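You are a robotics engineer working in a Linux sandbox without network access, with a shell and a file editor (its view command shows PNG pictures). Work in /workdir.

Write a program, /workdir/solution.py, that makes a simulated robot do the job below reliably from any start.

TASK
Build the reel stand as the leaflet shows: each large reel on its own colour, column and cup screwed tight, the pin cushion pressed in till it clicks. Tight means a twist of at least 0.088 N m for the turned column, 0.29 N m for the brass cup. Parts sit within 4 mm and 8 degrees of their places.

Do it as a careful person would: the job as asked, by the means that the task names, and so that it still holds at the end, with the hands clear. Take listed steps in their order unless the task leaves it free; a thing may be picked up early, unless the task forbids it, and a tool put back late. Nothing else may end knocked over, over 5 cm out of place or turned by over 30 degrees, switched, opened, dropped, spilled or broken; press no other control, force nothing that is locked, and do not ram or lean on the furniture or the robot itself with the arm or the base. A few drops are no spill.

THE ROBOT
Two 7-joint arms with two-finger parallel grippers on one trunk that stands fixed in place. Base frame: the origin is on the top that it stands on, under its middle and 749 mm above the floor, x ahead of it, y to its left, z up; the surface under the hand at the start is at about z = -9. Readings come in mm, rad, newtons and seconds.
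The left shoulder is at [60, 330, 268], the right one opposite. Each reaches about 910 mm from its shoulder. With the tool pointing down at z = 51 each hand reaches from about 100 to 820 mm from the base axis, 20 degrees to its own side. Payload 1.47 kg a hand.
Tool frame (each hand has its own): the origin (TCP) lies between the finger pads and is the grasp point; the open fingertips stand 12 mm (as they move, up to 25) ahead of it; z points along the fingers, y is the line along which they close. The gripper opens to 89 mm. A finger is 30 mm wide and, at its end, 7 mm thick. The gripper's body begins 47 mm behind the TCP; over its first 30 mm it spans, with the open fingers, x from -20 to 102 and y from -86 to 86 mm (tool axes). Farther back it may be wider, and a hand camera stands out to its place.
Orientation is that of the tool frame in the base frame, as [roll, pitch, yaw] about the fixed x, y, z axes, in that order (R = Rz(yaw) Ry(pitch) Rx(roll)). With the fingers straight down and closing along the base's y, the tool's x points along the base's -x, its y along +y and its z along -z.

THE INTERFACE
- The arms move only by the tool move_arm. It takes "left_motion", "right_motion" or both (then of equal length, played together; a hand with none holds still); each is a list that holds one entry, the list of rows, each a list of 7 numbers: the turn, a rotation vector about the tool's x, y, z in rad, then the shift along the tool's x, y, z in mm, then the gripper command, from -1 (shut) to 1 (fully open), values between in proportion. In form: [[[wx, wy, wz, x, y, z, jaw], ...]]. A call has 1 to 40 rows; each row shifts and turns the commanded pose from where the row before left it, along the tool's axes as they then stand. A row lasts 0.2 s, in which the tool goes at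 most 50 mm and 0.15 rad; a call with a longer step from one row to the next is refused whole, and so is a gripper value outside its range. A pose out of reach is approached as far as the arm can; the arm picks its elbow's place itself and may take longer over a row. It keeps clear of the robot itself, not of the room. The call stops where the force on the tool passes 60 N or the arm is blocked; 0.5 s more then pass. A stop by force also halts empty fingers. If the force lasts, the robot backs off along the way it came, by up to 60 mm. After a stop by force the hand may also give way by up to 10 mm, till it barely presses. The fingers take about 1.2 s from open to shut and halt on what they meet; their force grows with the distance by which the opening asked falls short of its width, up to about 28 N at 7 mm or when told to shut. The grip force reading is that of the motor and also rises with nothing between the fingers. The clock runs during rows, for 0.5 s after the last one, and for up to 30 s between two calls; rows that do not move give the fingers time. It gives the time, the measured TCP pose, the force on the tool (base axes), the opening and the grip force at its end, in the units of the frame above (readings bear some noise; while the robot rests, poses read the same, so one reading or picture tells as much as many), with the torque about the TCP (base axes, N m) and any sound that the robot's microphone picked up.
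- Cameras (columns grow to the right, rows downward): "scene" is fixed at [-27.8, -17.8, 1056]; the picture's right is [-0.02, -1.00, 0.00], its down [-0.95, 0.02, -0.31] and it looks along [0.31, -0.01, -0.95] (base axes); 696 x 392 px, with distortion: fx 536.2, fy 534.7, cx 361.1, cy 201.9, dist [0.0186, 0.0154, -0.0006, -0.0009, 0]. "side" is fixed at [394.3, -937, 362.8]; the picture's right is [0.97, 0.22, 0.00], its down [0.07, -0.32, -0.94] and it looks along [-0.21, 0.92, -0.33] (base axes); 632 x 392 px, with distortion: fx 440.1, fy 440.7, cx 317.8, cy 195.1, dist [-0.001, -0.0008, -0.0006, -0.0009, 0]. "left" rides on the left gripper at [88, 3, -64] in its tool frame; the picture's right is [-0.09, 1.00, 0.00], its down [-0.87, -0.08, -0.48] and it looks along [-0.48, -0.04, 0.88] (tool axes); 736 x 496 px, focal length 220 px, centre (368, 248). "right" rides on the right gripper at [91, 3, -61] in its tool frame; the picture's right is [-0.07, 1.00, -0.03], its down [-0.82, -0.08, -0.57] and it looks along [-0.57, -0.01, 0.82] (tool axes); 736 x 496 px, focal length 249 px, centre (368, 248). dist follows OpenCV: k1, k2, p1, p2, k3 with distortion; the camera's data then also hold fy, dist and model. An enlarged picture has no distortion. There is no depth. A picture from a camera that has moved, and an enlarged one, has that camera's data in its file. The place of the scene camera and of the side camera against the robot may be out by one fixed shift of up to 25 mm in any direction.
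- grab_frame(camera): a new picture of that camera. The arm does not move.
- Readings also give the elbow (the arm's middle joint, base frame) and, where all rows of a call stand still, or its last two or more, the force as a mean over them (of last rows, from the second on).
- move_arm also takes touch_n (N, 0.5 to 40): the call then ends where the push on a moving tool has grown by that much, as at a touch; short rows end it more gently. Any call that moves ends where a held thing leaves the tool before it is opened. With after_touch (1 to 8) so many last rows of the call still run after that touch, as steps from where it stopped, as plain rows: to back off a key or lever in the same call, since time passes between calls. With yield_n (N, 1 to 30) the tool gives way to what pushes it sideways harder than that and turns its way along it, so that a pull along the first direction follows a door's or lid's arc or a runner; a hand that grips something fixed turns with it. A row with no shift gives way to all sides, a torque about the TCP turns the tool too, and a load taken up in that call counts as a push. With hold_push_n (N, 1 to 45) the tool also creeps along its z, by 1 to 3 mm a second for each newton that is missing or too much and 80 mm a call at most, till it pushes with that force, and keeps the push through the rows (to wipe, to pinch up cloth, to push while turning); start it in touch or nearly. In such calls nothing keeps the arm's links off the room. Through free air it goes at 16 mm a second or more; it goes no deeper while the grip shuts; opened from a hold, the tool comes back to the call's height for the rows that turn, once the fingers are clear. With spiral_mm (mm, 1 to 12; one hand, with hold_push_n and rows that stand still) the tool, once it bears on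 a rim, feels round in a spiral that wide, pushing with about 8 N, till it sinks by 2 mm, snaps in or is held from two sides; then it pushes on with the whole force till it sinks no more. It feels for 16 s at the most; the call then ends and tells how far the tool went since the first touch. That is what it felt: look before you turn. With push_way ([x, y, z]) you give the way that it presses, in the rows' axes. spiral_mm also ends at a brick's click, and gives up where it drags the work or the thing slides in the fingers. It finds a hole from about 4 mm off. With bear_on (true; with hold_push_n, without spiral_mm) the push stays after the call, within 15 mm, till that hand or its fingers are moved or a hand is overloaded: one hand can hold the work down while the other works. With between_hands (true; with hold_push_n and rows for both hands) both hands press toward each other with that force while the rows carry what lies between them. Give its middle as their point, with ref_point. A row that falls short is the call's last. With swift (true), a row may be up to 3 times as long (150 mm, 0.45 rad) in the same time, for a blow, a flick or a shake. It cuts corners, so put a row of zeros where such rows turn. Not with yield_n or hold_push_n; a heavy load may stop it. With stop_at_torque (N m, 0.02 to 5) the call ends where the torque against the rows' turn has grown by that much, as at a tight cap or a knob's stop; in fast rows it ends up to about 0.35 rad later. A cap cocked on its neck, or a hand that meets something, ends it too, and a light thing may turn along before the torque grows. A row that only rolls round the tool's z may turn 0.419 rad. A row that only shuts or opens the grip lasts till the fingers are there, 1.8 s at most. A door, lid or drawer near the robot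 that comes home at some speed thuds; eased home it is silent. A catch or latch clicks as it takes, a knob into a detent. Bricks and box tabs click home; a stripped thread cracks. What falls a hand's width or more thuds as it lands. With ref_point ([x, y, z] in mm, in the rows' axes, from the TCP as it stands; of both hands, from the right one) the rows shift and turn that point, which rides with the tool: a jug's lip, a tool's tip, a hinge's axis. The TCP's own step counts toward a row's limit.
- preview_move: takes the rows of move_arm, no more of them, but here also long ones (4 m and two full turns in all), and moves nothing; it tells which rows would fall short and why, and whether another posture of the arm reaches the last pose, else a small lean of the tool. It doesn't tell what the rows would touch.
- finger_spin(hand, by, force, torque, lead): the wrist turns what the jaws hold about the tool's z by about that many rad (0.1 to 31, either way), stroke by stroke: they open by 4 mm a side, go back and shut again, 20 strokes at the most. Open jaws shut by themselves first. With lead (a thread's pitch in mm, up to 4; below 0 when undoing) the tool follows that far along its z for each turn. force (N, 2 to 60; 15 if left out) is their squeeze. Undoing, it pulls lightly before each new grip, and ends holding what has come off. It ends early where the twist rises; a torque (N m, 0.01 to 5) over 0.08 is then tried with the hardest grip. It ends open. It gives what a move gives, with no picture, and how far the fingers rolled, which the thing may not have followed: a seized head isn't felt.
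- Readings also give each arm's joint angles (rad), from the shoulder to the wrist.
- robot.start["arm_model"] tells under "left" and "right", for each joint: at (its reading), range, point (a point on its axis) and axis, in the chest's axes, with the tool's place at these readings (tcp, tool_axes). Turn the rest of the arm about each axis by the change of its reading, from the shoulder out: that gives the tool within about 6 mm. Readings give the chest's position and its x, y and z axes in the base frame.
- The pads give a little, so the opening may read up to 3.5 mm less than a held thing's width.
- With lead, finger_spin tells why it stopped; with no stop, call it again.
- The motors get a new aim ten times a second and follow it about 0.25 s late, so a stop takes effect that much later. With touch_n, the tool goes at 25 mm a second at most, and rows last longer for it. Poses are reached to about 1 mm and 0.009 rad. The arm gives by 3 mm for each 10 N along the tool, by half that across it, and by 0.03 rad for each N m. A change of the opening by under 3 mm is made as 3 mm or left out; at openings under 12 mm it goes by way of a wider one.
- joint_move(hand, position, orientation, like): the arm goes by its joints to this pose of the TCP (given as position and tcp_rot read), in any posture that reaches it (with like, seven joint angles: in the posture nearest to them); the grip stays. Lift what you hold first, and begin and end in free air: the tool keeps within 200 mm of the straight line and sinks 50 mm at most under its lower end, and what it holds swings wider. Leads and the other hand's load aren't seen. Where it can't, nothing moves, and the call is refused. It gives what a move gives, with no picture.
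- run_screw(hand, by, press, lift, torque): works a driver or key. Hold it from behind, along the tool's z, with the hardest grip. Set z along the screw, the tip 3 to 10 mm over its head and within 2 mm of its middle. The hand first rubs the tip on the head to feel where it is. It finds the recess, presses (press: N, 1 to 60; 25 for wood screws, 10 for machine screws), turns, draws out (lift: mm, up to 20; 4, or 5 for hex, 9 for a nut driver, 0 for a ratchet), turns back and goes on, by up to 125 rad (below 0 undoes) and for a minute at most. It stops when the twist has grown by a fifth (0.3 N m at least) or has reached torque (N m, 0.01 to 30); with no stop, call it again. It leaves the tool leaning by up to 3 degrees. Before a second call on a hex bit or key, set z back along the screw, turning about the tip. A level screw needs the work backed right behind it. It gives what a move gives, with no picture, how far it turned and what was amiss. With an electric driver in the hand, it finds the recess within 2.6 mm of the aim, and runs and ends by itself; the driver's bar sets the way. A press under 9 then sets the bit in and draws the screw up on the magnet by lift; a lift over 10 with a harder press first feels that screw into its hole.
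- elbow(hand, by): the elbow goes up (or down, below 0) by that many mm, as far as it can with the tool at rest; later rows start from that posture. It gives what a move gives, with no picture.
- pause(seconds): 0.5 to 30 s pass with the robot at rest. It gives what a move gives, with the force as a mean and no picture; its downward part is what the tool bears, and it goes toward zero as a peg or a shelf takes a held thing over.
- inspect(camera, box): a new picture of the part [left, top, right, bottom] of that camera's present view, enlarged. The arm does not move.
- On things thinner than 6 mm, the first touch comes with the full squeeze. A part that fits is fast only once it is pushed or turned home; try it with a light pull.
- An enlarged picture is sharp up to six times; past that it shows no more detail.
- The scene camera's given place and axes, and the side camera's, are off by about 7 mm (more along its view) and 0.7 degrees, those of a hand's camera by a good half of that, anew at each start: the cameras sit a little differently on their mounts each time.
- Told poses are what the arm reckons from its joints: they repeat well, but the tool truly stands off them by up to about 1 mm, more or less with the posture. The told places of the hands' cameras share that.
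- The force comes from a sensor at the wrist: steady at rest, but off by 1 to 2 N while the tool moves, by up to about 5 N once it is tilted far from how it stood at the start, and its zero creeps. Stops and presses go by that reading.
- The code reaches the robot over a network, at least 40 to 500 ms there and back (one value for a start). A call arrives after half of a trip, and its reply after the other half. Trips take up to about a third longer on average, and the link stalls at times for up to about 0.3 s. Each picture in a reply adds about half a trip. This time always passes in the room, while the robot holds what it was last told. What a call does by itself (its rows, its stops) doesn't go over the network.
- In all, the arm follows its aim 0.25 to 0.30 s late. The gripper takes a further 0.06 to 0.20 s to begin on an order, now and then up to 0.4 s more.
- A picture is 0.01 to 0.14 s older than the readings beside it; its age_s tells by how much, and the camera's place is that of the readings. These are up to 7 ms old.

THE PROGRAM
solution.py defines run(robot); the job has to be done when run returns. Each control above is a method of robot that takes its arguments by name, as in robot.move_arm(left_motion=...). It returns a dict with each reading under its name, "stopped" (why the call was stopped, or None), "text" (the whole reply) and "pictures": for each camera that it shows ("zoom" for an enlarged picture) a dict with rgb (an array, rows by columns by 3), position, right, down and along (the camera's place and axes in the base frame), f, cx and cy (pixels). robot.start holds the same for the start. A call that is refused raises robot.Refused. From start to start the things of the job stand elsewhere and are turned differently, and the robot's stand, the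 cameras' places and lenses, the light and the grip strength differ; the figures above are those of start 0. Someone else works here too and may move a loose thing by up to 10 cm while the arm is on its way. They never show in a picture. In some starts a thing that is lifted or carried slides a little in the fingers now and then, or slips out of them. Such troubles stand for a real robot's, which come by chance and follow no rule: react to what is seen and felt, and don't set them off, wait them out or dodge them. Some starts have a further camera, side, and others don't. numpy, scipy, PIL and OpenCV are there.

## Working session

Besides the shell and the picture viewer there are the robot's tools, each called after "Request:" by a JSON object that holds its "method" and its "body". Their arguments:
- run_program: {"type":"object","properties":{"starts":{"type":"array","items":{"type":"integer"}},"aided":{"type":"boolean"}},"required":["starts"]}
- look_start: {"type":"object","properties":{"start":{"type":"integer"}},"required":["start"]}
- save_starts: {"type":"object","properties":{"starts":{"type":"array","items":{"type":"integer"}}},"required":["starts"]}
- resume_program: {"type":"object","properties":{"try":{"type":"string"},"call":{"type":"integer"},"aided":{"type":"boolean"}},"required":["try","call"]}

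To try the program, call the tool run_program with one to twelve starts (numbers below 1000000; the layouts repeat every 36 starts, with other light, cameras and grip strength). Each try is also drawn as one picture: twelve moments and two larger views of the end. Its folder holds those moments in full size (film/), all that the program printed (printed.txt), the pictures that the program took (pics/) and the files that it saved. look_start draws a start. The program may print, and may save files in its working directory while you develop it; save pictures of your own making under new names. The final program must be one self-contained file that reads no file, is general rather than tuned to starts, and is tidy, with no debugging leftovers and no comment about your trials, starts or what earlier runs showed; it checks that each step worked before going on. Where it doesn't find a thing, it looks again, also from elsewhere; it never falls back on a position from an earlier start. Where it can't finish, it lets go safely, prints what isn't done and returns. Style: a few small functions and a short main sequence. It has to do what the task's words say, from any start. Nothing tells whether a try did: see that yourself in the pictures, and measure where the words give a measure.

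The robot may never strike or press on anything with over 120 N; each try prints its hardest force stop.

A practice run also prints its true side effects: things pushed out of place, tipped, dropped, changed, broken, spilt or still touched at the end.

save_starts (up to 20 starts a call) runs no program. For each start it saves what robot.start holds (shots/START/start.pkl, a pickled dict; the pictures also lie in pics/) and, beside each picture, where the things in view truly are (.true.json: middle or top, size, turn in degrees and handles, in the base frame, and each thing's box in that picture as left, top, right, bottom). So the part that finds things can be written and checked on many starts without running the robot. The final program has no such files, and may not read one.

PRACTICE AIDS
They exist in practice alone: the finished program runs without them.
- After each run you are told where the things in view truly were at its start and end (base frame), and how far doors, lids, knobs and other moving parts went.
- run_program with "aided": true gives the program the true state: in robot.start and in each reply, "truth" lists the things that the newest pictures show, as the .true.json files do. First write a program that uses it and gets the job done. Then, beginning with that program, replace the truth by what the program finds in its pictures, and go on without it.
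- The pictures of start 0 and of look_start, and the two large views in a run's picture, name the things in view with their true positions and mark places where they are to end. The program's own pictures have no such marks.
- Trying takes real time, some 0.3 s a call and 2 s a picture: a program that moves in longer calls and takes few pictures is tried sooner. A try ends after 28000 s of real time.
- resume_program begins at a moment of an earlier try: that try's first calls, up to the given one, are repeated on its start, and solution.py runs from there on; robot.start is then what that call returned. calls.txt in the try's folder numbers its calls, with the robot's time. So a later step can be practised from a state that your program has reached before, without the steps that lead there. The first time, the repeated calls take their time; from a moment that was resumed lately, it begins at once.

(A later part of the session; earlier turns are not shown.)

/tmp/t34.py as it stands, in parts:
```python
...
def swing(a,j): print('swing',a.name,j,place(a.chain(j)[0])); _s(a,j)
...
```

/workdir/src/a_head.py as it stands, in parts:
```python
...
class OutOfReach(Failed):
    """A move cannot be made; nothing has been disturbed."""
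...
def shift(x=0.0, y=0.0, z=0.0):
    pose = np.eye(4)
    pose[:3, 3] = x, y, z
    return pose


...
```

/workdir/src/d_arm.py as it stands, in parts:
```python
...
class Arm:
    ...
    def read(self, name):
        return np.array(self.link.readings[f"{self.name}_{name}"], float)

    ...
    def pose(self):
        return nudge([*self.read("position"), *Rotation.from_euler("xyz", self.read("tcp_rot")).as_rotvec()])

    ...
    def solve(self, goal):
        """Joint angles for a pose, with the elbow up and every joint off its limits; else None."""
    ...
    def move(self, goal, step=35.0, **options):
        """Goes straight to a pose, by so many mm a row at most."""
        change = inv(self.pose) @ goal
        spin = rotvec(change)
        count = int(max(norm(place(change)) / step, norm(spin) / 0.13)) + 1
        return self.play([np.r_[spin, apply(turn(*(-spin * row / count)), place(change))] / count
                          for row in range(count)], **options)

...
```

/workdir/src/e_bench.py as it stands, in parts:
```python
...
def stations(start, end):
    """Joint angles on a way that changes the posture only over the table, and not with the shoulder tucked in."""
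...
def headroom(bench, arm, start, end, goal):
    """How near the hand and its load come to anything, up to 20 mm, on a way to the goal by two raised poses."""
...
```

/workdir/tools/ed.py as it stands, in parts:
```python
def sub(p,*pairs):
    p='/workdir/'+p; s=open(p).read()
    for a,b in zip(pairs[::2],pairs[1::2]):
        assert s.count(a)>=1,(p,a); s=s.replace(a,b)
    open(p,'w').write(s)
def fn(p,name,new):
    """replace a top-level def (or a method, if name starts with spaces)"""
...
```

```bash
cd /workdir; cat src/e_bench.py; cat dev/rv.py; cat dev/rv_common.py
```

```text
# ---------------------------------------------------------------- the bench

@dataclass(eq=False)
class Thing:
    name: str
    shape: Shape
    host: str = None  # what it goes on
    seat: tuple = (0, 0, 0)  # where its foot belongs on the stand
    waist: float = 0  # the height on it down to which the fingers go
    depth: float = 0  # how far it sinks onto its host
    proud: float = 0  # how much of that is left for screwing or pressing
    tilts: tuple = (0,)  # the ways it can come to rest
    pose: np.ndarray = None
    lay: np.ndarray = None  # its pose before it was lifted
    marks: Shape = None  # what to look for, where that is not its shape
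    fast: bool = False  # whether it is screwed tight

    @property
    def looks(self):
        return self.marks or self.shape

    @property
    def proof(self):
        """The share of its outline that a close look has to show; a pin's few edges are easily matched by chance."""
        return 0.77 if self.name == "pin" else 0.55

    @property
    def height(self):
        return self.shape.rims()[:, 2].max()

    def width(self, low, high):
        profile = subdivide(self.shape.bodies[0][1], 1)
        return 2 * profile[(profile[:, 1] > low) & (profile[:, 1] < high), 0].max()

    @property
    def middle(self):
        return self.middle_at(self.pose)

    def middle_at(self, pose):
        return apply(pose, [0, 0, self.height / 2])


DECKS = {"base": 18, "tier": 105, "block": 20}  # the heights of flat tops


def parts_list():
    """The parts in the leaflet's order."""
    rows = [("column", COLUMN, "base", [(0, 0, 18)], (57, 13, 4), (pi / 2, 0)),
            ("large reel", LARGE, "base", SPOTS, (20, 36, 0), (0, pi / 2)),
            ("tier", TIER, "base", [(0, 0, 90)], (17.5, 38, 0), (0, 0.2, 0.4)),
            ("cup", CUP, "tier", [(0, 0, 118)], (15, 10, 4), (0, 1.05, pi / 2, pi)),
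            ("pin", PIN, "tier", HOLES + [0, 0, 78], (22, 12, 0), (0, pi / 2)),
            ("small reel", SMALL, "tier", HOLES + [0, 0, 90], (14, 32, 0), (0, pi / 2)),
            ("cushion", CUSHION, "cup", [(0, 0, 140)], (11, 8, 1.5), (0, 0.95, pi / 2, 2.1, 2.6, pi))]
    return [Thing(name, shape, host, seat, *sizes, tilts)
            for name, shape, host, seats, sizes, tilts in rows for seat in seats]


class Bench:
    """The arms, and what is known of the things in front of them."""

    def __init__(self, robot):
        self.link = Link(robot)
        self.arms = [Arm(self.link, name) for name in ("left", "right")]
        self.base, self.block = Thing("base", BASE), Thing("block", BLOCK)
        self.leaflet, self.feet = Thing("leaflet", LEAFLET), Thing("robot", ROBOT_FEET, pose=np.eye(4))
        self.scale, self.built, self.loose = 1.0, [self.base], parts_list()
        self.sized, self.surveys, self.first_views, self.first_found = False, 0, [], []
        self.misses, self.tried = [], []  # for the part at hand: where it was not to be had, and poses already tried

    @property
    def table(self):
        return self.base.pose[2, 3]

    @property
    def deck(self):
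        return [thing for thing in self.built if thing.name in DECKS][-1]

    def crown(self, deck):
        """The shape of a deck with what stands on it below the next one, in the base's frame."""
        above = takewhile(lambda thing: thing.name not in DECKS, self.built[self.built.index(deck) + 1:])
        return sum((thing.shape.moved(thing.seat) for thing in (deck, *above)), Shape())

    def resize(self):
        """Gives the things the size that the base was found to have."""
        for thing in (self.base, self.block, *self.loose):
            thing.shape, thing.seat = thing.shape.moved(scale=self.scale), np.multiply(thing.seat, self.scale)
            thing.waist, thing.depth = thing.waist * self.scale, thing.depth * self.scale
        self.block.marks, self.sized = FULL_BLOCK.moved(scale=self.scale), True

    def things(self, skip=()):
        return [thing for thing in (self.feet, self.leaflet, self.block, *self.built, *self.loose)
                if thing.pose is not None and thing not in skip]

    def other(self, arm):
        return self.arms[arm is self.arms[0]]

    def host(self, part):
        return next(thing for thing in self.built if thing.name == part.host)

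    def seat(self, part):
        return self.base.pose @ shift(*part.seat)

    def in_place(self, part, pose, slack):
        """Whether a part at this pose is on its seat; the tier must also have a hole over the red spot."""
        error = inv(self.seat(part)) @ pose
        return norm(place(error)) < slack and (part.name != "tier" or abs(wrap(4 * bearing(error[:, 0]))) < 0.3)

    def set_stand(self, thing, pose):
        """Puts the stand where one of its parts was seen."""
        for each in self.built:
            each.pose = pose @ shift(*np.subtract(each.seat, thing.seat))

    def tick_off(self):
        """Counts the next part as built. Pins show how the tier is turned once its holes are covered."""
        part = self.loose.pop(0)
        self.built.append(part)
        part.pose, host = self.seat(part), self.host(part)
        if part.name == "pin":
            host.marks = host.looks + part.shape.moved(part.seat - host.seat)

    def missed(self, point):
        return sum(norm(point - miss) < 12 for miss in self.misses)

    def screens(self, point, but):
        return [(thing.shape, thing.pose) for thing in self.things([but]) if norm(thing.middle - point) < 120]

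    def posts(self, skip=()):
        return np.vstack([thing.shape.posts(thing.pose) for thing in self.things(skip)])

    def clearance(self, points, skip=()):
        """Each point's distance from the nearest thing or from the wall behind the leaflet, up to 80 mm."""
        room, posts = np.full(len(points), 80.0), self.posts(skip)
        outside = posts[:, :3] - np.clip(posts[:, :3], points.min(0), points.max(0) + [0, 0, np.inf])
        for x, y, top, radius in posts[norm(outside, axis=1) < posts[:, 3] + 80]:
            aside = np.hypot(points[:, 0] - x, points[:, 1] - y) - radius
            room = np.minimum(room, np.maximum(aside, points[:, 2] - top))
        if self.leaflet.pose is not None:
            x, y, z = apply(inv(self.leaflet.pose), points).T
            sheet = np.max([0.5 * z - 0.87 * x - 4, abs(y) - 215, z - 290], 0)
            wall = 195 - 0.1 * abs(y) - x
            room = np.min([room, sheet, wall], 0)
        return room


# ---------------------------------------------------------------- getting about

ROOM = 450  # how far aside the arms may go freely; beyond that there may be a wall


def stations(start, end):
    """Joint angles on a way that changes the posture only over the table, and not with the shoulder tucked in."""
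    def ahead(joints):
        swivel = 0.25 if joints[2] < -0.2 - abs(joints[1]) else joints[2]
        return np.r_[np.clip(joints[0] + joints[2], -0.12, 1.15) - swivel, joints[1], swivel, joints[3:]]

    first, last = ahead(start), ahead(end)
    return [start, *np.linspace(first, last, int(abs((last - first)[[0, 2]].sum())) + 2), end]


def headroom(bench, arm, start, end, goal):
    """How near the hand and its load come to anything, up to 20 mm, on a way to the goal by two raised poses."""
    now = arm.read("joint angles")
    ends = [arm.solve(start) if start[2, 3] > arm.pose[2, 3] else now, arm.solve(end), arm.solve(goal)]
    if any(joints is None for joints in ends):
        return -np.inf
    way = subdivide(stations(*ends[:2]), 0.15)
    spreads = [abs(arm.limbs(joints)[:, 1]).max() + 55 for joints in (now, ends[2], *way)]
    if max(spreads) > max(ROOM, *spreads[:2]) + 20:
        return -np.inf
    hand = arm.hull(arm.read("opening"))
    if arm.load:
        hand = np.vstack([hand, apply(arm.hold, arm.load.shape.rims())])
    return min(20, *(bench.clearance(apply(arm.chain(joints)[0], hand), [arm.load]).min() for joints in way))


def glide(bench, arm, goal):
    """Takes the hand to a pose by the lowest way that is clear."""
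    best = (0, None, None)
    for floor in (0, 160, 200, 240, 300, 400):
        ends = [shift(z=max(0, floor - pose[2, 3])) @ pose for pose in (arm.pose, goal)]
        best = max(best, (headroom(bench, arm, *ends, goal), *ends), key=lambda way: way[0])
        if best[0] >= 20:
            break
    room, start, end = best
    if room <= 0:
        raise OutOfReach("the hand has no clear way")
    if start[2, 3] > arm.pose[2, 3] + 1:
        arm.move(start)
    for joints in stations(arm.read("joint angles"), arm.solve(end)):
        if abs(joints - arm.read("joint angles")).max() > 0.05:
            arm.swing(joints)
    arm.move(goal)


def park(bench, arm):
    home = arm.chain(arm.rest)[0]
    if norm(place(arm.pose) - place(home)) > 10:
        glide(bench, arm, home)
        arm.swing(arm.rest)


def travel(bench, arm, goal):
    park(bench, bench.other(arm))
    glide(bench, arm, goal)


def hover(bench, options, what):
    """Brings a hand over the easiest (effort, arm, pose, ...) that the robot can do. Gives that choice."""
    for cost, arm, tool, *more in sorted(options, key=lambda option: option[0]):
        if cost < np.inf:
            with suppress(OutOfReach):
                travel(bench, arm, HOVER @ tool)
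                arm.preview(tool)
                bench.tried.append(tool)
                return arm, tool, *more
    raise OutOfReach(f"no hand can get at {what}")


def effort(bench, arm, tool, gap, part=None, steep=0.5):
    """How awkward a pose is for an arm: infinite where it is out of reach or would hit something."""
    hand, reach = apply(tool, arm.hull(gap)), arm.distance(place(tool))
    if hand[:, 2].min() < bench.table + 0.3 or -tool[2, 2] < steep or reach < 102:
        return np.inf
    room = bench.clearance(hand, [part]).min()
    if room < 0.5 or (joints := arm.solve(tool)) is None or (raised := arm.solve(HOVER @ tool)) is None:
        return np.inf
    other = bench.other(arm)
    limbs, parked = np.vstack([arm.limbs(raised), arm.limbs(joints)]), other.limbs(other.rest)
    apart = min(cdist(limbs, parked).min() - 115, cdist(hand, parked).min() - 55)
    spread = max(abs(hand[:, 1]).max(), abs(limbs[:, 1]).max() + 55)
    beyond = max(0, spread - max(abs(tool[1, 3]) + 50, ROOM))
    risky = spread > max(ROOM + 50, arm.side * bench.base.pose[1, 3] + 570)
    if apart < 1 or risky or bench.clearance(limbs[-6:-1], [part]).min() < 45:
        return np.inf
    again = sum(norm(place(old) - place(tool)) < 30 and norm(rotvec(inv(old) @ tool)) < 0.3 for old in bench.tried)
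    strain = max(0, 0.06 * (reach - 560), 2 * (108 - reach))
    return 5 * again + 12 / room + 60 / apart + 0.1 * joints[6] ** 2 + 0.1 * beyond + strain

def run(robot):
    b, tier = setup(robot, '065_start34/sv1.pkl', 7); arm = b.arms[0]; _S['all'] = 1
    D = pickle.load(open('/workdir/runs/065_start34/sv1.pkl', 'rb')); tier.lay = D['found'][7]
    arm.gap, arm.load, arm.hold, tier.pose = 0, tier, inv(shift(z=-70) @ arm.pose) @ tier.lay, None
    LOG(arm.read('joint angles').tolist(), b.arms[1].read('joint angles').tolist())
    hover(b, placings(b, arm, tier, arm.hold, 29), 'x')

def setup(robot, path, built=8):
    b = _S['bench'] = Bench(robot); D = pickle.load(open('/workdir/runs/' + path, 'rb'))
    b.base.pose = D['base']; b.leaflet.pose = D['leaflet']; b.scale = D['scale']; b.resize(); b.surveys = 1
    b.arms[0].mount[:] = D['views'][0]['mount']; b.arms[1].mount[:] = D['views'][-1]['mount']
    for _ in range(D['built'] - 1): b.tick_off()
    for t, p in zip([b.block] + b.loose, D['found']): t.pose = p
    while len(b.built) < built: b.tick_off()
    cup = b.loose[0]; cup.pose = b.seat(cup)
    return b, cup
def YAWS(b, tag=''):
    _S['n'] += 1
    T = b.link.robot.grab_frame(camera=min(b.arms, key=lambda a: a.pose[2, 3]).name)['truth']
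    LOG('YAW', tag, *[f"{t['name'].split()[-1][:3]} {t['yaw']:.0f}" for t in T if any(k in t['name'] for k in ('tier', 'base', 'column', 'cup'))])
wrapf('ease_cup', lambda r, pre, b, *a: YAWS(b, 'eased'))
wrapf('drag_tier', lambda r, pre, b, *a: YAWS(b, 'dragged'))
wrapf('pinch_tier', lambda r, pre, b, *a: (LOG('pinched F', r.read('force'), r.read('ft_torque').tolist()), YAWS(b, 'pinched')))
wrapf('wind', lambda r, pre, *a: YAWS(_S['bench'], 'wound'))
```

```bash
cd /workdir; cat > /tmp/e1.py <<'EOF'
exec(open('/workdir/tools/ed.py').read())
sub('src/e_bench.py', "arm.solve(start) if start[2, 3] > arm.pose[2, 3] else now", "arm.solve(start) if start[2, 3] > arm.pose[2, 3] + 3 else now")
fn('src/e_bench.py', 'glide', '''def lowest_way(bench, arm, goal):
    """The raised start and end of the lowest way to the goal that is clear."""
    best = (0, None, None)
    for floor in (0, 160, 200, 240, 300, 400):
        ends = [shift(z=max(0, floor - pose[2, 3])) @ pose for pose in (arm.pose, goal)]
        best = max(best, (headroom(bench, arm, *ends, goal), *ends), key=lambda way: way[0])
        if best[0] >= 20:
            break
    if best[0] <= 0:
        raise OutOfReach("the hand has no clear way")
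    return best[1:]


def glide(bench, arm, goal):
    """Takes the hand to a pose. The arm picks its own posture as it rises, so the way is then weighed anew."""
    for _ in range(6):
        start, end = lowest_way(bench, arm, goal)
        if start[2, 3] <= arm.pose[2, 3] + 3:
            break
        arm.move(start)
    for joints in stations(arm.read("joint angles"), arm.solve(end)):
        if abs(joints - arm.read("joint angles")).max() > 0.05:
            arm.swing(joints)
    arm.move(goal)
''')
EOF
python3 /tmp/e1.py; tools/mk dev/hooks.py dev/rv_common.py dev/rv.py; cat src/g_handle.py src/h_job.py
```

```text
1653 /workdir/solution.py


# ---------------------------------------------------------------- handling

LEANS = (0, -0.15, 0.15, -0.3, 0.3, -0.45, -0.6, 0.6, -0.8)
FOOT_LEANS = (-pi / 2, pi / 2, pi)


def grasp(part, lean, past=10):
    """The tool's pose on a part, and the part's width there.

    `lean` is the angle from straight above the upright part; leaning fingertips have their middle
    so far `past` its axis. From a right angle on, they keep to the foot and leave the top to the other hand.
    """
    if abs(lean) < 1:
        tool = shift(z=part.waist) @ turn(y=pi + lean) @ shift(past * np.clip(lean / 0.3, -1, 1), 0, -TIP)
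        return tool, part.width(part.waist, part.height)
    edge = part.waist - 4
    width = part.width(edge - 30, edge)
    if lean == pi:
        return shift(z=edge - TIP), width
    return shift(z=edge - 15) @ turn(y=pi + lean) @ shift(z=min(9, width / 2 - 0.8) - TIP), width


def placings(bench, arm, part, hold, width):
    """The ways to bring a held part to its seat, as (effort, arm, the tool's pose)."""
    tools = [bench.seat(part) @ turn(z=spin) @ inv(hold) for spin in around(4 if part.name == "tier" else 20)]
    return [(effort(bench, arm, tool, width + PLAY, part), arm, tool) for tool in tools]


def onward_effort(bench, arm, part, lean, past):
    """What it takes to get a part from this grasp to its seat, if need be by setting it down between."""
    tool, width = grasp(part, lean, past)
    if lean in FOOT_LEANS:
        return 60 if lean == pi / 2 else 20
    return 12 * abs(lean) + 5 - past / 2 + min(25, *(cost for cost, *_ in placings(bench, arm, part, inv(tool), width)))


def side_grasps(bench, arm, part):
    """The ways to take a part by its sides, as (effort, arm, the tool's pose, width, lean)."""
    level = 0 if part.pose[2, 2] > 0.99 else bearing(part.pose[2])  # a spin with both fingers at one height
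    for lean, past in (*product(LEANS + FOOT_LEANS, [10]), *product((-0.3, -0.45, -0.6), (0, -8))):
        tool, width = grasp(part, lean, past)
        tools = [part.pose @ turn(z=level + spin) @ tool for spin in around(24)]
        costs = [effort(bench, arm, tool, width + PLAY, part) + 40 * abs(tool[2, 1]) for tool in tools]
        if min(costs) < np.inf:
            onward = onward_effort(bench, arm, part, lean, past)
            yield from ((cost + onward, arm, tool, width, lean) for cost, tool in zip(costs, tools))


def odd_grasps(bench, arm, part):
    """Further ways to take a part, by an end or by both, which only serve to get it out of a tight spot."""
    points = apply(part.pose, surface(part.shape.bodies[0][1]).reshape(-1, 3))
    deep = min(7, part.middle[2] - points[:, 2].min() - 1)
    spins = around(4) if abs(part.pose[2, 2]) < 0.2 else around(2) + pi / 2
    for spin, aside, tilt, roll in product(spins, np.linspace(-0.45, 0.45, 7), (0, -0.3, 0.3, -0.6), (0, -0.25, 0.25)):
        tips = pointing(part.middle, bearing(part.pose[:, 2]) + spin) @ shift(aside * part.height, 0, deep)
        tool = shift(z=10 * abs(tilt)) @ tips @ turn(roll, tilt) @ shift(z=-TIP)
        x, y, z = apply(inv(tool), points).T
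        width, inner = (2 * y[(abs(x) < 15 - rim) & (z < TIP - rim / 3)].max(initial=0) for rim in (-2, 4))
        if width - 0.3 < inner and 0 < width < 70:
            cost = effort(bench, arm, tool, width + PLAY, part)
            yield cost + 20 * abs(aside) + 10 * norm([tilt, roll]), arm, tool, width, None


def take(arm, goal, width):
    """Feels its way to a pose with open fingers, and shuts them on something of this width."""
    arm.grip(width + PLAY)
    for step in (5, 2):
        arm.move(goal, step, touch_n=5)
        if norm(place(goal) - place(arm.pose)) > 3:
            raise Failed("the fingers were held up on their way")
    arm.grip(0)
    if abs(arm.read("opening") - width) > 2 + 0.08 * width:
        arm.grip(width + PLAY)
        raise Failed("the fingers did not get hold")


def release(arm):
    if arm.load:
        arm.load.pose = arm.pose @ arm.hold
    arm.load = None
    arm.grip(arm.read("opening") + PLAY)


def hover_to_take(bench, part):
    """Brings a hand over a part. Gives the arm, the tool's pose, the width and the lean of the grasp."""
    def options(kind):
        return [option for arm in bench.arms for option in kind(bench, arm, part)]

    try:
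        return hover(bench, options(side_grasps), f"the {part.name}")
    except OutOfReach:
        return hover(bench, options(odd_grasps), f"the {part.name}")


def pick_up(bench, part):
    """Lifts a part. Gives the arm that has it and the lean of its grasp."""
    bench.misses.append(part.middle)
    arm, tool, width, lean = hover_to_take(bench, part)
    tool = inv(part.pose) @ tool
    part.pose = part.lay = locate(bench, arm, part)
    take(arm, part.pose @ tool, width)
    bench.misses.pop()
    hold = inv(arm.pose) @ part.pose
    arm.load, arm.hold, part.pose = part, shift(y=-part.middle_at(hold)[1]) @ hold, None
    arm.move(HOVER @ arm.pose, 12)
    return arm, lean


def hand_over(bench, giver, lean):
    """Passes a part that is held by its foot to the other hand, which takes it by the top."""
    part, taker, tilt = giver.load, bench.other(giver), abs(lean) / 2
    travel(bench, giver, pointing((320, 0, 170 + 80 * tilt), giver.side * pi / 2, tilt) @ turn(z=pi))
    tool, width = grasp(part, 0)
    goal = min((giver.pose @ giver.hold @ turn(z=spin) @ tool for spin in around(360)), key=lambda goal: goal[2, 0])
    glide(bench, taker, shift(y=taker.side * 80) @ goal @ shift(z=-70))
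    taker.move(goal @ shift(z=-70))
    take(taker, goal, width)
    release(giver)
    taker.load, taker.hold, part.pose = part, inv(tool), None
    giver.move(giver.pose @ shift(z=-50))
    giver.move(shift(y=giver.side * 100) @ giver.pose)
    return taker


def set_down(bench, arm):
    """Puts the held part on a free spot within easy reach: upright if it is held by the top, else as it lay."""
    part, gap = arm.load, arm.read("opening") + PLAY
    rest = np.eye(4) if arm.hold[2, 2] < -0.65 else part.lay
    points = apply(rest, part.shape.rims())
    tool = shift(*-points.mean(0)[:2], -points[:, 2].min()) @ rest @ inv(arm.hold)
    spots = box((180, 440), (-300, 300), (bench.table, bench.table), 12)[::2]
    room = np.minimum(bench.clearance(spots) - np.ptp(points, axis=0)[:2].max() / 2, 45)
    handy = np.min([each.distance(spots) for each in bench.arms], 0)
    costs = -room - 0.2 * handy.clip(0, 300) + 0.02 * norm(spots - place(arm.pose), axis=1)
    goals = [(costs[index], shift(*spots[index]) @ turn(z=spin) @ tool)
             for index in np.argsort(costs)[:100:10] for spin in around(8) if room[index] > 0]
    _, goal = hover(bench, [(cost + effort(bench, arm, goal, gap), arm, goal) for cost, goal in goals], "a free spot")
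    arm.move(shift(z=-8) @ goal, 2, touch_n=3)
    release(arm)
    part.pose = goal @ arm.hold
    arm.move(HOVER @ arm.pose, 12)


def make_room(bench, part):
    """Moves away the loose part that crowds this one most."""
    others = [other for other in bench.loose if other is not part and other.pose is not None]
    for other in sorted(others, key=lambda other: norm(other.middle - part.middle))[:1]:
        if norm(other.middle - part.middle) < 50 + part.height / 2 and other.name != "pin":
            set_down(bench, pick_up(bench, other)[0])


def clear_round_stand(bench):
    """Moves away the loose parts that the stand would hem in by the time they are needed."""
    for index, part in enumerate(bench.loose):
        if index and part.pose is not None and norm(part.middle - place(bench.base.pose)) < 200:
            later = copy(bench)
            later.built = bench.built + [replace(each, pose=bench.seat(each)) for each in bench.loose[:index]]
            later.loose = bench.loose[index:]
            if not any(cost < 18 for arm in bench.arms for cost, *_ in side_grasps(later, arm, part)):
                set_down(bench, pick_up(bench, part)[0])


def fetch(bench, part):
    """Gets a part into a hand that can bring it to its seat."""
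    if bench.missed(part.middle):
        make_room(bench, part)
    for _ in range(3):
        arm, lean = pick_up(bench, part)
        if lean in (-pi / 2, pi):
            arm = hand_over(bench, arm, lean)
        ways = [] if lean is None else placings(bench, arm, part, arm.hold, arm.read("opening"))
        if any(cost < 25 for cost, *_ in ways):
            return arm
        set_down(bench, arm)
    raise Failed(f"no hand can bring the {part.name} to its place")


def look_at_stand(bench, arm, part):
    host = bench.host(part)
    bench.set_stand(host, locate(bench, arm, host))


def seen_hold(bench, arm):
    """Looks how the part sits between the fingers, where it may have slid. Gives its pose in the tool frame."""
    part, expected = arm.load, arm.pose @ arm.hold
    view, pivot = arm.look(part.shape, expected, 15, past_load=False), arm.pose @ shift(z=12)
    view.screens = bench.screens(place(expected), part)
    aside = 0 if part.name == "pin" else 1  # a pin is too thin to show its distance from the camera
    pose = sweep(view, part.shape, expected, pivot, (5 * aside, 0, 7, 0, 0.3, 0))
    pose, quality = fit(view, part.shape, pose, pivot, (aside, 0.3, 1, 0, 0.03, 0))
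    return inv(arm.pose) @ pose if quality > max(0.8, part.proof + 0.12) else arm.hold


def insert(bench, arm):
    """Lowers the held part onto its seat. If it stays high, the hand looks again and feels round for the hole."""
    def goal(hold):
        return bench.seat(part) @ spin @ inv(hold)

    def home(hold):
        return arm.pose[2, 3] - goal(hold)[2, 3] < part.proud + 3

    part = arm.load
    _, tool = hover(bench, placings(bench, arm, part, arm.hold, arm.read("opening")), f"the {part.name}'s place")
    spin = inv(bench.seat(part)) @ tool @ arm.hold
    for force, rows, feel in ((8, 12, {}), (15, 3, {"spiral_mm": 4})):
        look_at_stand(bench, arm, part)
        for above, step in ((part.depth + 12, 4), (part.depth + 5, 4), (-6, 1.5)):
            if arm.move(shift(z=above) @ goal(arm.hold), step, touch_n=5):
                break
        if not home(arm.hold):
            arm.press(force, rows, **feel)
        if home(arm.hold) or home(seen_hold(bench, arm)):
            release(arm)
        arm.move(HOVER @ arm.pose, 12)
        if not arm.load:
            return
        arm.hold = seen_hold(bench, arm)
    raise Failed(f"the {part.name} does not go home")


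def check_seated(bench, arm, part, proud=0):
    look_at_stand(bench, arm, part)
    seat, slack = bench.seat(part), 2 if "reel" in part.name else 1
    view = arm.look(part.shape, seat, 18)
    view.screens = bench.screens(place(seat), part)
    pose = sweep(view, part.shape, shift(z=3) @ seat, seat, (slack, slack, 5, 0, 0, pi / 4))
    pose, quality = fit(view, part.shape, pose, seat, (0.3, 0.3, 2, 0, 0, 0.05))
    if quality < part.proof or not bench.in_place(part, pose, 5 + proud):
        raise Failed(f"the {part.name} is not seen in its place")


# ---------------------------------------------------------------- fastening

TWISTS = {"column": (0.088, 0.2), "cup": (0.29, 0.44)}  # N m: what counts as tight, and what is aimed at


def over(bench, arm, part, tool):
    return pointing(place(bench.seat(part) @ tool), arm.outward(place(bench.base.pose)) + pi)


def reach_over(bench, part, tool, gap):
    """Brings the handier arm straight over a part on the stand. Gives it and its pose down on the part."""
    goals = {arm: over(bench, arm, part, tool) for arm in bench.arms}
    arm, _ = hover(bench, [(effort(bench, arm, goal, gap, part) + norm(place(arm.pose - goal)) / 50, arm, goal)
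                           for arm, goal in goals.items()], f"the {part.name}")
    look_at_stand(bench, arm, part)
    return arm, over(bench, arm, part, tool)


def regrip(arm, goal, width, roll):
    """Opens, rolls the wrist to so far from its end, and takes hold. Gives the twist that the free hand read."""
    arm.grip(width + PLAY)
    arm.play([[0, 0, (arm.roll_left() - roll) / 16, 0, 0, 0]] * 16 + [[0] * 6] * 5)
    zero = arm.read("ft_torque")[2]
    take(arm, pointing(place(goal), bearing(-arm.pose[:, 0])), width)
    return zero


def pinch_tier(bench, seen, helpers):
    """One of these arms takes the tier by its edge, with a level hand. Gives that arm."""
    tier, thickness, back = bench.deck, 15 * bench.scale, shift(z=-45)
    edge = pointing((0, 0, thickness / 2), 0, -pi / 2) @ shift(z=-45 * bench.scale - TIP)
    tools = [seen @ turn(z=spin) @ edge @ turn(z=way * pi / 2) for spin in around(24) for way in (-1, 1)]
    ways = [(arm, tool @ back, tool) for arm in helpers for tool in tools if arm.side * tool[1, 2] < -0.5]
    costs = [sum(effort(bench, arm, pose, thickness + PLAY, tier, -1) for pose in poses) for arm, *poses in ways]
    helper, near, tool = hover(bench, [(cost, *way) for cost, way in zip(costs, ways)], "the tier's edge")
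    helper.grip(thickness + PLAY)
    helper.move(near, 12)
    take(helper, tool, thickness)
    return helper


def ease_cup(bench, cup, seen):
    """Turns the cup back while the other hand holds the tier, so that the column does not come undone instead."""
    tool, width = grasp(cup, 0)
    goals = {arm: over(bench, arm, cup, tool) for arm in bench.arms}
    helper = pinch_tier(bench, seen, [bench.other(arm) for arm, goal in goals.items()
                                      if effort(bench, arm, goal, width + PLAY, cup) < np.inf])
    arm = bench.other(helper)
    glide(bench, arm, HOVER @ goals[arm])
    for _ in range(2):
        regrip(arm, goals[arm], width, 0.7)
        arm.press(2, 40, -0.1)
    cup.fast = False
    release(arm)
    arm.move(HOVER @ arm.pose, 12)
    park(bench, arm)
    release(helper)
    helper.move(helper.pose @ shift(z=-45), 12)
    helper.move(HOVER @ helper.pose)


def drag_tier(bench, seen, skew):
    """Shut fingers drag the loose tier round into line."""
    tier, deck = bench.deck, np.multiply((46, 0, 15), bench.scale) + [0, 0, TIP]
    tools = [seen @ turn(z=spin + pi / 4) @ pointing(deck, way * pi / 2) for spin in around(4) for way in (-1, 1)]
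    arm, tool = hover(bench, [(effort(bench, arm, tool, 0, tier), arm, tool)
                              for arm in bench.arms for tool in tools], "the tier")
    arm.grip(0)
    arm.move(shift(z=-4) @ tool, 3, touch_n=2)
    arm.press(3, 12, skew / 12, ref_point=place(inv(arm.pose) @ seen).tolist())
    arm.move(HOVER @ arm.pose, 12)


def square_tier(bench, cup):
    """Looks whether the tier under the cup still has a hole over the red reel; if not, sets it right."""
    tier = bench.deck
    for attempt in range(6):
        arm, _ = reach_over(bench, tier, shift(z=72 * bench.scale + TIP), 0)
        seen = locate(bench, arm, tier)
        skew = bearing((inv(tier.pose) @ seen)[:, 0])
        if abs(skew) < (0.065 if cup.fast else 0.04):
            return arm
        if cup.fast or attempt == 3:
            ease_cup(bench, cup, seen)
        else:
            drag_tier(bench, seen, skew)
    raise Failed("the tier is not in line with the red reel")


def jolted(arm, pose):
    return abs(arm.pose[2, 3] - pose[2, 3]) > 2.5


def stroke(arm, start, zero, tight, aim):
    """Turns the gripped part on till the wrist or the thread is at its end. Gives the most twist that it bore.

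    The push keeps the base from turning along.
    """
    wary = 0.04 + tight / 6  # at first, and for a while after this much twist, it goes slowly
    twists = [wary] + [0] * 6
    while arm.roll_left() > 0.2 and max(twists) < aim and not jolted(arm, start):
        force, spin = (8, 0.02) if max(twists[-8:]) >= wary else (4, 0.15)
        arm.press(force, 2, spin)
        twists.append(arm.read("ft_torque")[2] - zero)
        if max(twists[-6:]) < max(twists) > aim / 2:  # the pads are slipping
            break
    return max(twists)


def wind(arm, goal, width, tight, aim):
    """Turns a part on, stroke by stroke. Tells whether it got tight; a jolt ends it early."""
    for _ in range(8):
        twist = stroke(arm, goal, regrip(arm, goal, width, 5.5), tight, aim)
        upset, goal = jolted(arm, goal), arm.pose
        if upset or twist > tight + 0.04:
            return not upset
    return False


def screw(bench, part, tight, aim):
    """Screws a part tight. The cup may drag the tier round as it clamps it, and then has to be done anew."""
    (tool, width), clamps = grasp(part, 0), bench.built[-1].name == "tier"
    for _ in range(4):
        if clamps:
            square_tier(bench, part)
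        arm, goal = reach_over(bench, part, shift(z=part.proud) @ tool, width + PLAY)
        part.fast = wind(arm, goal, width, tight, aim)
        arm.grip(width + PLAY)
        arm.move(HOVER @ arm.pose, 12)
        if clamps:
            arm = square_tier(bench, part)
        if part.fast:
            return arm
    raise Failed(f"the {part.name} does not get tight")


def nip_up(bench):
    """Work on the tier can ease the column's thread; a twist on the cup's rim draws it tight again."""
    cup = next(thing for thing in bench.built if thing.name == "cup")
    screw(bench, replace(cup, waist=0.7 * cup.height, proud=0), *TWISTS["column"])


def press_home(bench, part, told):
    """Presses on the part with shut fingers, harder each time, till it has clicked."""
    def clicked():
        return any("snap" in text or "click" in text for text in bench.link.told[told:])

    arm, goal = reach_over(bench, part, shift(z=part.height + TIP), 0)
    arm.grip(0)
    for force in (25, 45, 45):
        arm.move(shift(z=-4) @ goal, 3, touch_n=4)
        arm.press(force, 12)
        arm.move(HOVER @ goal, 12)
        if clicked():
            return arm
    raise Failed(f"the {part.name} does not click")


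# ---------------------------------------------------------------- the job

def draw_in(arm):
    """Takes the elbow away from a wall at the side, and the hand away from the leaflet ahead."""
    if abs(arm.read("elbow")[1]) > ROOM - 30:
        arm.link("elbow", hand=arm.name, by=100)
    arm.move(shift(min(0, 420 - arm.pose[0, 3]), 0, max(0, 300 - arm.pose[2, 3])) @ arm.pose)


def clear_hands(bench):
    """Frees both hands, puts down what they hold, and takes them out of the way."""
    for arm in bench.arms:
        if arm.load is None or arm.read("opening") < 2:
            arm.load = None
            release(arm)
    for arm in sorted(bench.arms, key=lambda arm: (bool(arm.load), arm.side * arm.pose[1, 3])):
        if arm.pose[2, 3] < 400:
            arm.move(HOVER @ arm.pose if arm.pose[2, 2] < -0.8 else arm.pose @ shift(z=-70), 12)
        if arm.load:
            set_down(bench, arm)
        park(bench, arm)


def add_part(bench, part):
    """Puts the next part on the stand; after a mishap it takes stock and tries again."""
    told, bench.misses, bench.tried = len(bench.link.told), [], []
    for attempt in range(9):
        try:
            if attempt or part.pose is None:
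                clear_hands(bench)
                survey(bench)
            if part.pose is None:
                raise Failed(f"the {part.name} is not to be seen")
            if not bench.in_place(part, part.pose, 8):
                if part.name == "column" and attempt < 4:
                    clear_round_stand(bench)
                if part.host == "cup":
                    nip_up(bench)
                arm = fetch(bench, part)
                insert(bench, arm)
            else:
                bench.misses.append(part.middle)
                arm, _ = reach_over(bench, part, shift(z=130), 0)
                check_seated(bench, arm, part, part.proud)
            if part.name in TWISTS:
                arm = screw(bench, part, *TWISTS[part.name])
            elif part.proud:
                arm = press_home(bench, part, told)
            return check_seated(bench, arm, part)
        except Failed as mishap:
            print(f"{part.name}: {mishap}")
    raise Failed(f"the {part.name} could not be fitted")


def review(bench):
    """Looks at the small reels once more; any that has come off is to be fitted anew."""
    for part in [part for part in bench.built if part.name == "small reel"]:
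        try:
            check_seated(bench, reach_over(bench, part, shift(z=100), 0)[0], part)
        except Failed:
            bench.built.remove(part)
            bench.loose.append(replace(part, pose=None))


def build(bench):
    while bench.loose:
        add_part(bench, bench.loose[0])
        bench.tick_off()


def run(robot):
    bench = Bench(robot)
    try:
        for arm in bench.arms:
            with suppress(Failed):
                draw_in(arm)
        build(bench)
        review(bench)
        build(bench)
        print("The reel stand is built.")
    except Failed as reason:
        print(f"Stopped, as {reason}. Not done: {', '.join(part.name for part in bench.loose)}.")
    try:
        clear_hands(bench)
    except Failed as reason:
        print(f"The hands could not be cleared: {reason}.")
```

Request:
{"method": "resume_program", "body": {"try": "065_start34", "call": 390, "aided": true}}

```text
start 34: the program crashed; ended at 692 s after 6 calls; force stops 0; side effects: rs tier is still touched; picture: runs/067_start34/film.png
truly, at the start (base frame, mm): reel stand base middle [320.0, 165.0, 28.0], turned -92.0 degrees; large red reel middle [153.0, 96.0, 23.0], turned -139.0 degrees; large yellow reel middle [475.0, 102.0, 23.0], turned 155.0 degrees; large green reel middle [344.0, 414.0, 23.0], turned 134.0 degrees; large blue reel middle [524.0, -229.0, 23.0], turned -135.0 degrees; large pink reel middle [257.0, 421.0, 23.0], turned -31.0 degrees; upper tier middle [168.0, -27.0, 14.0], turned -35.0 degrees; brass pin middle [386.0, -15.0, 28.0], turned -143.0 degrees; small white reel middle [328.0, -208.0, 15.0], turned 101.0 degrees; brass pin middle [381.0, -52.0, 28.0], turned -121.0 degrees; small white reel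 middle [366.0, 325.0, 15.0], turned 104.0 degrees; brass pin middle [376.0, -90.0, 28.0], turned 27.0 degrees; small white reel middle [164.0, -218.0, 15.0], turned 39.0 degrees; brass pin middle [371.0, -127.0, 28.0], turned 46.0 degrees; small white reel middle [518.0, 394.0, 15.0], turned -168.0 degrees; turned column middle [470.0, 198.0, 15.0], turned -30.0 degrees
truly, at the end (base frame, mm): reel stand base middle [319.0, 165.0, 28.0], turned -92.0 degrees; large red reel middle [256.0, 167.0, 42.0], turned -84.0 degrees; large yellow reel middle [298.0, 106.0, 42.0], turned -111.0 degrees; large green reel middle [369.0, 126.0, 42.0], turned 144.0 degrees; large blue reel middle [372.0, 201.0, 42.0], turned -121.0 degrees; large pink reel middle [301.0, 225.0, 42.0], turned 93.0 degrees; upper tier middle [167.0, -27.0, 371.0], turned -35.0 degrees; brass pin middle [386.0, -15.0, 28.0], turned -143.0 degrees; small white reel middle [328.0, -208.0, 15.0], turned 101.0 degrees; brass pin middle [381.0, -52.0, 28.0], turned -121.0 degrees; small white reel middle [366.0, 325.0, 15.0], turned 104.0 degrees; brass pin middle [376.0, -90.0, 28.0], turned 27.0 degrees; small white reel middle [164.0, -218.0, 15.0], turned 39.0 degrees; brass pin middle [371.0, -127.0, 28.0], turned 46.0 degrees; small white reel middle [518.0, 394.0, 15.0], turned -168.0 degrees; turned column middle [319.0, 165.0, 77.0], turned -25.0 degrees
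Traceback (most recent call last):
  File "solution.py", line 1653, in run
    hover(b, placings(b, arm, tier, arm.hold, 29), 'x')
    ~~~~~^^^^^^^^^^^^^^^^^^^^^^^^^^^^^^^^^^^^^^^^^^^^^^
  File "solution.py", line 1573, in g
    try: r = f(*a, **k)
             ~^^^^^^^^^
  File "solution.py", line 811, in hover
    raise OutOfReach(f"no hand can get at {what}")
<run_path>.OutOfReach: no hand can get at x
```

```bash
cd /workdir; cut -c1-260 runs/067_start34/log.txt | head -60; grep -n "" runs/065_start34/calls.txt | sed -n 370,395p | cut -c1-200
```

```text
2 [-0.714, 0.328, 1.99, 2.541, -0.438, 0.784, 1.005] [-0.124, 0.0, 0.12, 1.1, 0.002, 2.351, -0.003]
3 move_arm [166.0, -26.7, 198.7] [-0.819, 0.524, 2.199, 2.41, -0.475, 1.105, 1.066]
4 move_arm [166.2, -26.4, 240.4] [-0.826, 0.567, 2.262, 2.325, -0.459, 1.236, 1.072]
5 move_arm [166.3, -26.9, 300.7] [-0.834, 0.576, 2.34, 2.175, -0.414, 1.401, 1.054]
6 move_arm [166.1, -26.9, 399.7] [-0.787, 0.522, 2.388, 1.866, -0.356, 1.665, 1.025]
6 FAILED in glide the hand has no clear way left [318.4 165.3 208.5] [ 0.  0. -1.]
6 FAILED in glide the hand has no clear way left [318.9 165.7 208.5] [ 0. -0. -1.]
6 FAILED in glide the hand has no clear way left [318.8 164.8 208.5] [-0.  0. -1.]
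6 FAILED in hover no hand can get at x q 0.00
370:370 647.4 s preview_move
371:371 647.7 s grab_frame
372:372 648.2 s inspect
373:373 650.6 s move_arm
374:374 651.9 s move_arm
375:375 659.0 s move_arm
376:376 660.4 s move_arm
377:377 662.5 s move_arm
378:378 662.9 s inspect
379:379 663.8 s inspect
380:380 664.4 s grab_frame
381:381 670.5 s move_arm
382:382 672.8 s joint_move
383:383 674.2 s move_arm
384:384 674.5 s preview_move
385:385 674.9 s inspect
386:386 676.5 s move_arm
387:387 680.4 s move_arm
388:388 681.5 s move_arm
389:389 682.9 s move_arm
390:390 685.0 s move_arm
391:391 686.6 s move_arm
392:392 688.0 s joint_move
393:393 688.6 s preview_move
394:394 690.1 s move_arm
395:395 690.4 s preview_move
```

```bash
cd /workdir; ls tools dev; cat tools/simall; sed -n 1,200p dev/hooks.py | cut -c1-220
```

```text
dev:
diag.py
drops.py
dry.py
e1.py
e10.py
e11.py
e12.py
e13.py
e14.py
e15.py
e2.py
e3.py
e4.py
e5.py
e6.py
e7.py
e8.py
e9.py
first.py
holds.py
hooks.py
lib0.py
re302.py
re328.py
re352.py
rv.py
rv_common.py
skew.py
svonly.py

tools:
cal1.py
cal2.py
dv.py
ed.py
holds.py
lg
mk
mont.py
mosaic.py
off.py
pr
short
sim.py
simall
sv.py
svall.py
svv.py
tf
tfind.py
truth.py
why.py
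export OMP_NUM_THREADS=1 OPENBLAS_NUM_THREADS=1; cd /workdir; printf '%s\n' ${@:-$(ls lay | grep -v _ | sed 's/.pkl//')} | xargs -P2 -n1 python3 tools/sim.py 2>&1 | grep -vE '^[a-z ]+: ' | sort -n


# ---- development hooks
import pickle, time, traceback, os
np.set_printoptions(precision=1, suppress=True, linewidth=200)
cv2.setNumThreads(1)
_log = open('log.txt', 'w', buffering=1); _S = dict(n=0, v=0, q=0, bench=None, view=None)
def LOG(*a): print(_S['n'], *a, file=_log)
def six(T): return np.r_[place(T), np.degrees(rotvec(T))]
def plain(items): return [((s.bodies, s.edges, s.discs), p) for s, p in items]
def vd(v): return dict(v.__dict__, image=np.float16(v.image), hand=plain(v.hand), screens=plain(v.screens), mount=v.mount.copy(), fields={})
_call = Link.__call__
def call(self, control, **k):
    _S['n'] += 1
    try: r = _call(self, control, **k)
    except OutOfReach as e: LOG('    REFUSED', str(e)[:200], self.readings[k.get('hand', 'left') + '_joint angles'], np.round(k.get('like', 0), 2).tolist()); _S['n'] -= 1; raise
    if _S.get('all'): h = k.get('hand') or ('left' if 'left_motion' in k else 'right'); LOG(control, r.get(h + '_position'), r.get(h + '_joint angles'))
    if 'heard' in r['text']: LOG('   ', [l for l in r['text'].split('\n') if 'heard' in l])
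    if 'short' in r['text']: LOG('   ', [l[:150] for l in r['text'].split('\n') if 'short' in l or 'reach' in l])
    if r['stopped'] or 'hold_push_n' in k:
        h = k.get('hand') or ('left' if 'left_motion' in k else 'right')
        LOG('     ', h[0], 'p', r[h + '_position'], 'j7', r[h + '_joint angles'][6], 'F', r[h + '_force'], 'Tz', r[h + '_ft_torque'][2], 'o', r[h + '_opening'], 'g', r[h + '_finger_force'],
            ('SPIRAL ' + ' '.join(l.split(':')[-1] for l in r['text'].split('\n') if 'since the first' in l)) if 'spiral_mm' in k else '', (r['stopped'] or '').replace('the force on the tool changed by as much as was ask
    return r
Link.__call__ = call
def TRUE(point, cam='scene'):
    b = _S['bench']
    if 'truth' not in b.link.robot.start: return ''
    _S['n'] += 1
    T = b.link.robot.grab_frame(camera=cam)['truth']
    if not T: return ''
    t = min(T, key=lambda t: norm(t['centre'] - point))
    _S['true'] = t
    return f"TRUE {t['name'][:12]} d {t['centre'] - point} tilt {t['tilt']}"
def wrapf(name, after=None, before=None):
    f = globals()[name]
    def g(*a, **k):
        pre = before(*a) if before else None
        try: r = f(*a, **k)
        except Failed as e:
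            LOG('FAILED in', name, e, _S['goal'] if name == 'glide' else 'q %.2f' % _S['q'])
            if name in ('locate', 'check_seated'): keep(name + '_bad')
            raise
        if after: after(r, pre, *a)
        return r
    globals()[name] = g
def keep(tag):
    v, shape, guess, pose = _S['view']
    pickle.dump(dict(view=vd(v), shape=plain([(shape, 0)])[0][0], guess=_S.get('guess'), pose=pose, q=_S['q'], more=_S.get('more')), open(f"v{_S['n']:04d}_{tag}.pkl", 'wb'))
def a_fit(r, pre, view, shape, guess, *a): _S['q'] = r[1]; _S['view'] = view, shape, guess, r[0]
wrapf('fit', a_fit)
wrapf('sweep', lambda r, pre, v, s, g, *a: _S.update(guess=g))
def a_over(r, pre, b): _S['views'] = r; _S['bench'] = b
wrapf('overlook', a_over)
wrapf('calibrate', lambda r, pre, b: LOG('calibrated', 's %.1f' % (180 * b.scale), six(b.base.pose), 'mount', *[six(arm.mount) for arm in b.arms], 'res', np.percentile(10 * abs(_S['ls'].fun[:-15]), [90, 100]), 'views', (
def a_survey(r, pre, b):
    LOG('survey base', six(b.base.pose)[[0, 1, 5]], '; '.join(f'{t.name[:5]} ' + ('None' if t.pose is None else str(t.middle.round().astype(int)) + ('' if t.pose[2, 2] > .99 else 'T%d' % np.degrees(np.arccos(t.pose[2, 2]
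    pickle.dump(dict(views=[vd(v) for v in _S['views']], base=b.base.pose, scale=b.scale, leaflet=b.leaflet.pose, built=len(b.built), before=pre, misses=b.misses, found=[t.pose for t in [b.block] + b.loose]), open(f'sv{b
wrapf('survey', a_survey, lambda b: [t.pose for t in [b.block] + b.loose])
def a_locate(r, pre, b, arm, t):
    LOG('   locate', t.name, arm.name[0], 'q %.2f' % _S['q'], 'at', place(r), 'moved', apply(r, [0, 0, t.height / 2])[:2] - t.middle[:2], '%.1f' % six(r @ inv(t.pose))[5]); keep('locate')
wrapf('locate', a_locate)
def a_hold(r, pre, b, arm):
    seen = inv(arm.pose) @ _S['view'][3]; high = (arm.pose @ pre)[2, 3] - b.seat(arm.load)[2, 3] > 55
    LOG('   HOLD' if high else '   LOW', arm.load.name, 'q %.2f' % _S['q'], 'foot', place(seen) - place(pre), 'tilt', six(seen @ inv(pre))[3:], TRUE(apply(arm.pose @ seen, [0, 0, arm.load.height / 2]), arm.name))
    _S['more'] = dict(tool=arm.pose, true=_S.get('true'), name=arm.load.name); keep('hold' if high else 'low')
wrapf('seen_hold', a_hold, lambda b, arm: arm.hold.copy())
def a_hover(r, pre, b, options, what):
    o = sorted(options, key=lambda o: o[0]); k = [x[2] is r[1] for x in o].index(True)
    LOG('  hover', what, r[0].name, place(r[1]), 'tilt %.2f' % np.arccos(-r[1][2, 2].clip(-1, 1)), 'rank', k, 'cost %.1f' % o[k][0], 'of', sum(x[0] < np.inf for x in o), r[3:4])
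wrapf('hover', a_hover)
wrapf('take', lambda r, pre, arm, goal, w: LOG('   took', arm.read('opening'), 'of %.1f' % w, 'off', place(inv(goal) @ arm.pose)))
wrapf('insert', lambda r, pre, b, arm: LOG('   inserted', place(pre.pose) - place(b.seat(pre))), lambda b, arm: arm.load)
def a_seated(r, pre, b, arm, p, *more):
    LOG('   seated', p.name, 'q %.2f' % _S['q'], six(inv(b.seat(p)) @ _S['view'][3])[[0, 1, 2, 5]], TRUE(apply(b.seat(p), [0, 0, p.height / 2]), arm.name)); keep('seated')
wrapf('check_seated', a_seated)
wrapf('stroke', lambda r, pre, *a: LOG('   stroke twist', r))
wrapf('add_part', None, lambda b, p: LOG('PART', p.name, 't', b.link.readings['time'], 'cpu %.0f' % time.process_time()))
for _n in ('set_down', 'make_room', 'hand_over', 'clear_hands', 'press_home', 'screw'): wrapf(_n, lambda r, pre, *a, n=_n: LOG('  done', n))
wrapf('look_at_stand', None, lambda b, arm, p: arm.load and LOG('   hold', p.name, TRUE(p.middle_at(arm.pose @ arm.hold), arm.name), 'x', arm.pose[:3, 0]))
wrapf('linear_sum_assignment', lambda r, pre, c: LOG('   hues', (10 * c[r] ** .5), 'next', 10 * np.sort(c, 1)[:, 1:2].ravel() ** .5))
wrapf('glide', None, lambda b, a, g: _S.update(goal=f'{a.name} {place(g)} {g[:3, 2]}')); wrapf('least_squares', lambda r, *a: _S.update(ls=r))

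import fcntl
_fp = find_parts
def find_parts(*a):
    try: f = open('/tmp/lock%d' % (os.getpid() % 2), 'a'); fcntl.flock(f, fcntl.LOCK_EX)
    except OSError: f = None
    return _fp(*a)
def a_yaws(r, pre, b, p):
    if 'truth' in b.link.robot.start and p.name in ('column', 'tier', 'cup', 'cushion'):
        _S['n'] += 1
        LOG('   YAWS', [(t['name'][:5], t['centre'], t['yaw']) for t in b.link.robot.grab_frame(camera=min(b.arms, key=lambda a: a.pose[2, 3]).name)['truth'] if 'tier' in t['name'] or 'base' in t['name'] or 'column' in t
wrapf('add_part', a_yaws)
```

```bash
cd /workdir; cat tools/sim.py | cut -c1-200 | head -150
```

```text
# kinematics-only run of the whole job on saved layouts
exec(open('/workdir/tools/off.py').read())
class Kin(Fake):
    def bind(s,b): s.arms={a.name:a for a in b.arms}; s.ext=[]; s.b=b
    def at(s,a,j,gap=None):
        T=a.chain(j)[0]; gap=a.read('opening') if gap is None else gap
        s.ext.append(max(a.limbs(j)[:,1].max()+55,apply(T,a.hull(gap))[:,1].max()))
        return {a.name+'_position':place(T),a.name+'_tcp_rot':Rotation.from_matrix(T[:3,:3]).as_euler('xyz'),a.name+'_joint angles':j,a.name+'_opening':gap,'text':'snap','stopped':None}
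    def joint_move(s,hand,like,**k):
        a=s.arms[hand]
        for j in np.linspace(a.read('joint angles'),like,8): r=s.at(a,j)
        return r
    def preview_move(s,**k): return dict(text='')
    def move_arm(s,**k):
        a=s.arms['left' if 'left_motion' in k else 'right']; T=a.pose; j=a.read('joint angles')
        for row in k[a.name+'_motion'][0]: T=T@shift(*row[3:6])@turn(*row[:3])
        assert a.converge(j,T,-1)
        return s.at(a,j,a.gap or None)
def load(n):
    L=pickle.load(open(f'/workdir/lay/{n}.pkl','rb')); F=Kin(int(str(n).split('_')[0])); b=Bench(F); F.bind(b)
    b.base.pose=L['base']; b.leaflet.pose=L['leaflet']; b.leaflet.shape=LEAFLET.moved(scale=L.get('lscale',1)); b.scale=L['scale']; b.resize(); b.surveys=2
    for _ in range(L['built']-1): b.tick_off()
    for t,p in zip([b.block]+b.loose,L['found']): t.pose=p
    return b,F
locate=lambda b,a,t:t.pose
def take(arm,goal,width): arm.grip(width+14); arm.move(goal); arm.grip(width)
def regrip(arm,goal,width,roll): take(arm,goal,width)
def screw(b,part,*a):
    tool,width=grasp(part,0); arm,g=reach_over(b,part,tool,width+14); return arm
def press_home(b,part,told): return reach_over(b,part,shift(z=part.height+TIP),0)[0]
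def check_seated(*a): pass
def survey(b): raise KeyboardInterrupt
_hover=hover
def hover(b,options,what):
    r=_hover(b,options,what); c=next(o[0] for o in options if o[2] is r[1])
    if c>float(os.environ.get('C',12)): out.append('%s %s (%d,%d) c%.0f/%d%s'%(what.replace('the ',''),r[0].name[0],*place(r[1])[:2],c,sum(o[0]<np.inf for o in options),' l%.1f'%r[3] if len(r)>3 and r
    return r
def simulate(n,b,F):
    global out; out=[]; t0=time.time()
    for arm in b.arms: arm.move(shift(min(0,420-arm.pose[0,3]),0,max(0,410-arm.pose[2,3]))@arm.pose)
    clear_hands(b); e0=max(F.ext); F.ext.clear(); ymax=max(t.middle[1] for t in b.loose if t.pose is not None)
    while b.loose:
        p=b.loose[0]; m=None if p.pose is None else p.middle[:2].round()
        try: add_part(b,p)
        except KeyboardInterrupt:
            out.append(f'FAIL {p.name} {m}')
            for a in b.arms: a.load=None
        except Failed as e: out.append(f'FAIL2 {e}')
        b.tick_off()
        if '_' in str(n): break
    print(n,'%.0fs'%(time.time()-t0),'ext %.0f %.0f y %.0f b %.0f |'%(e0,max(F.ext or [0]),ymax,b.base.pose[1,3]),'; '.join(out),flush=True)
if __name__=='__main__' and 'sim.py' in sys.argv[0]:
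    for n in sys.argv[1:]: simulate(n,*load(n))
```

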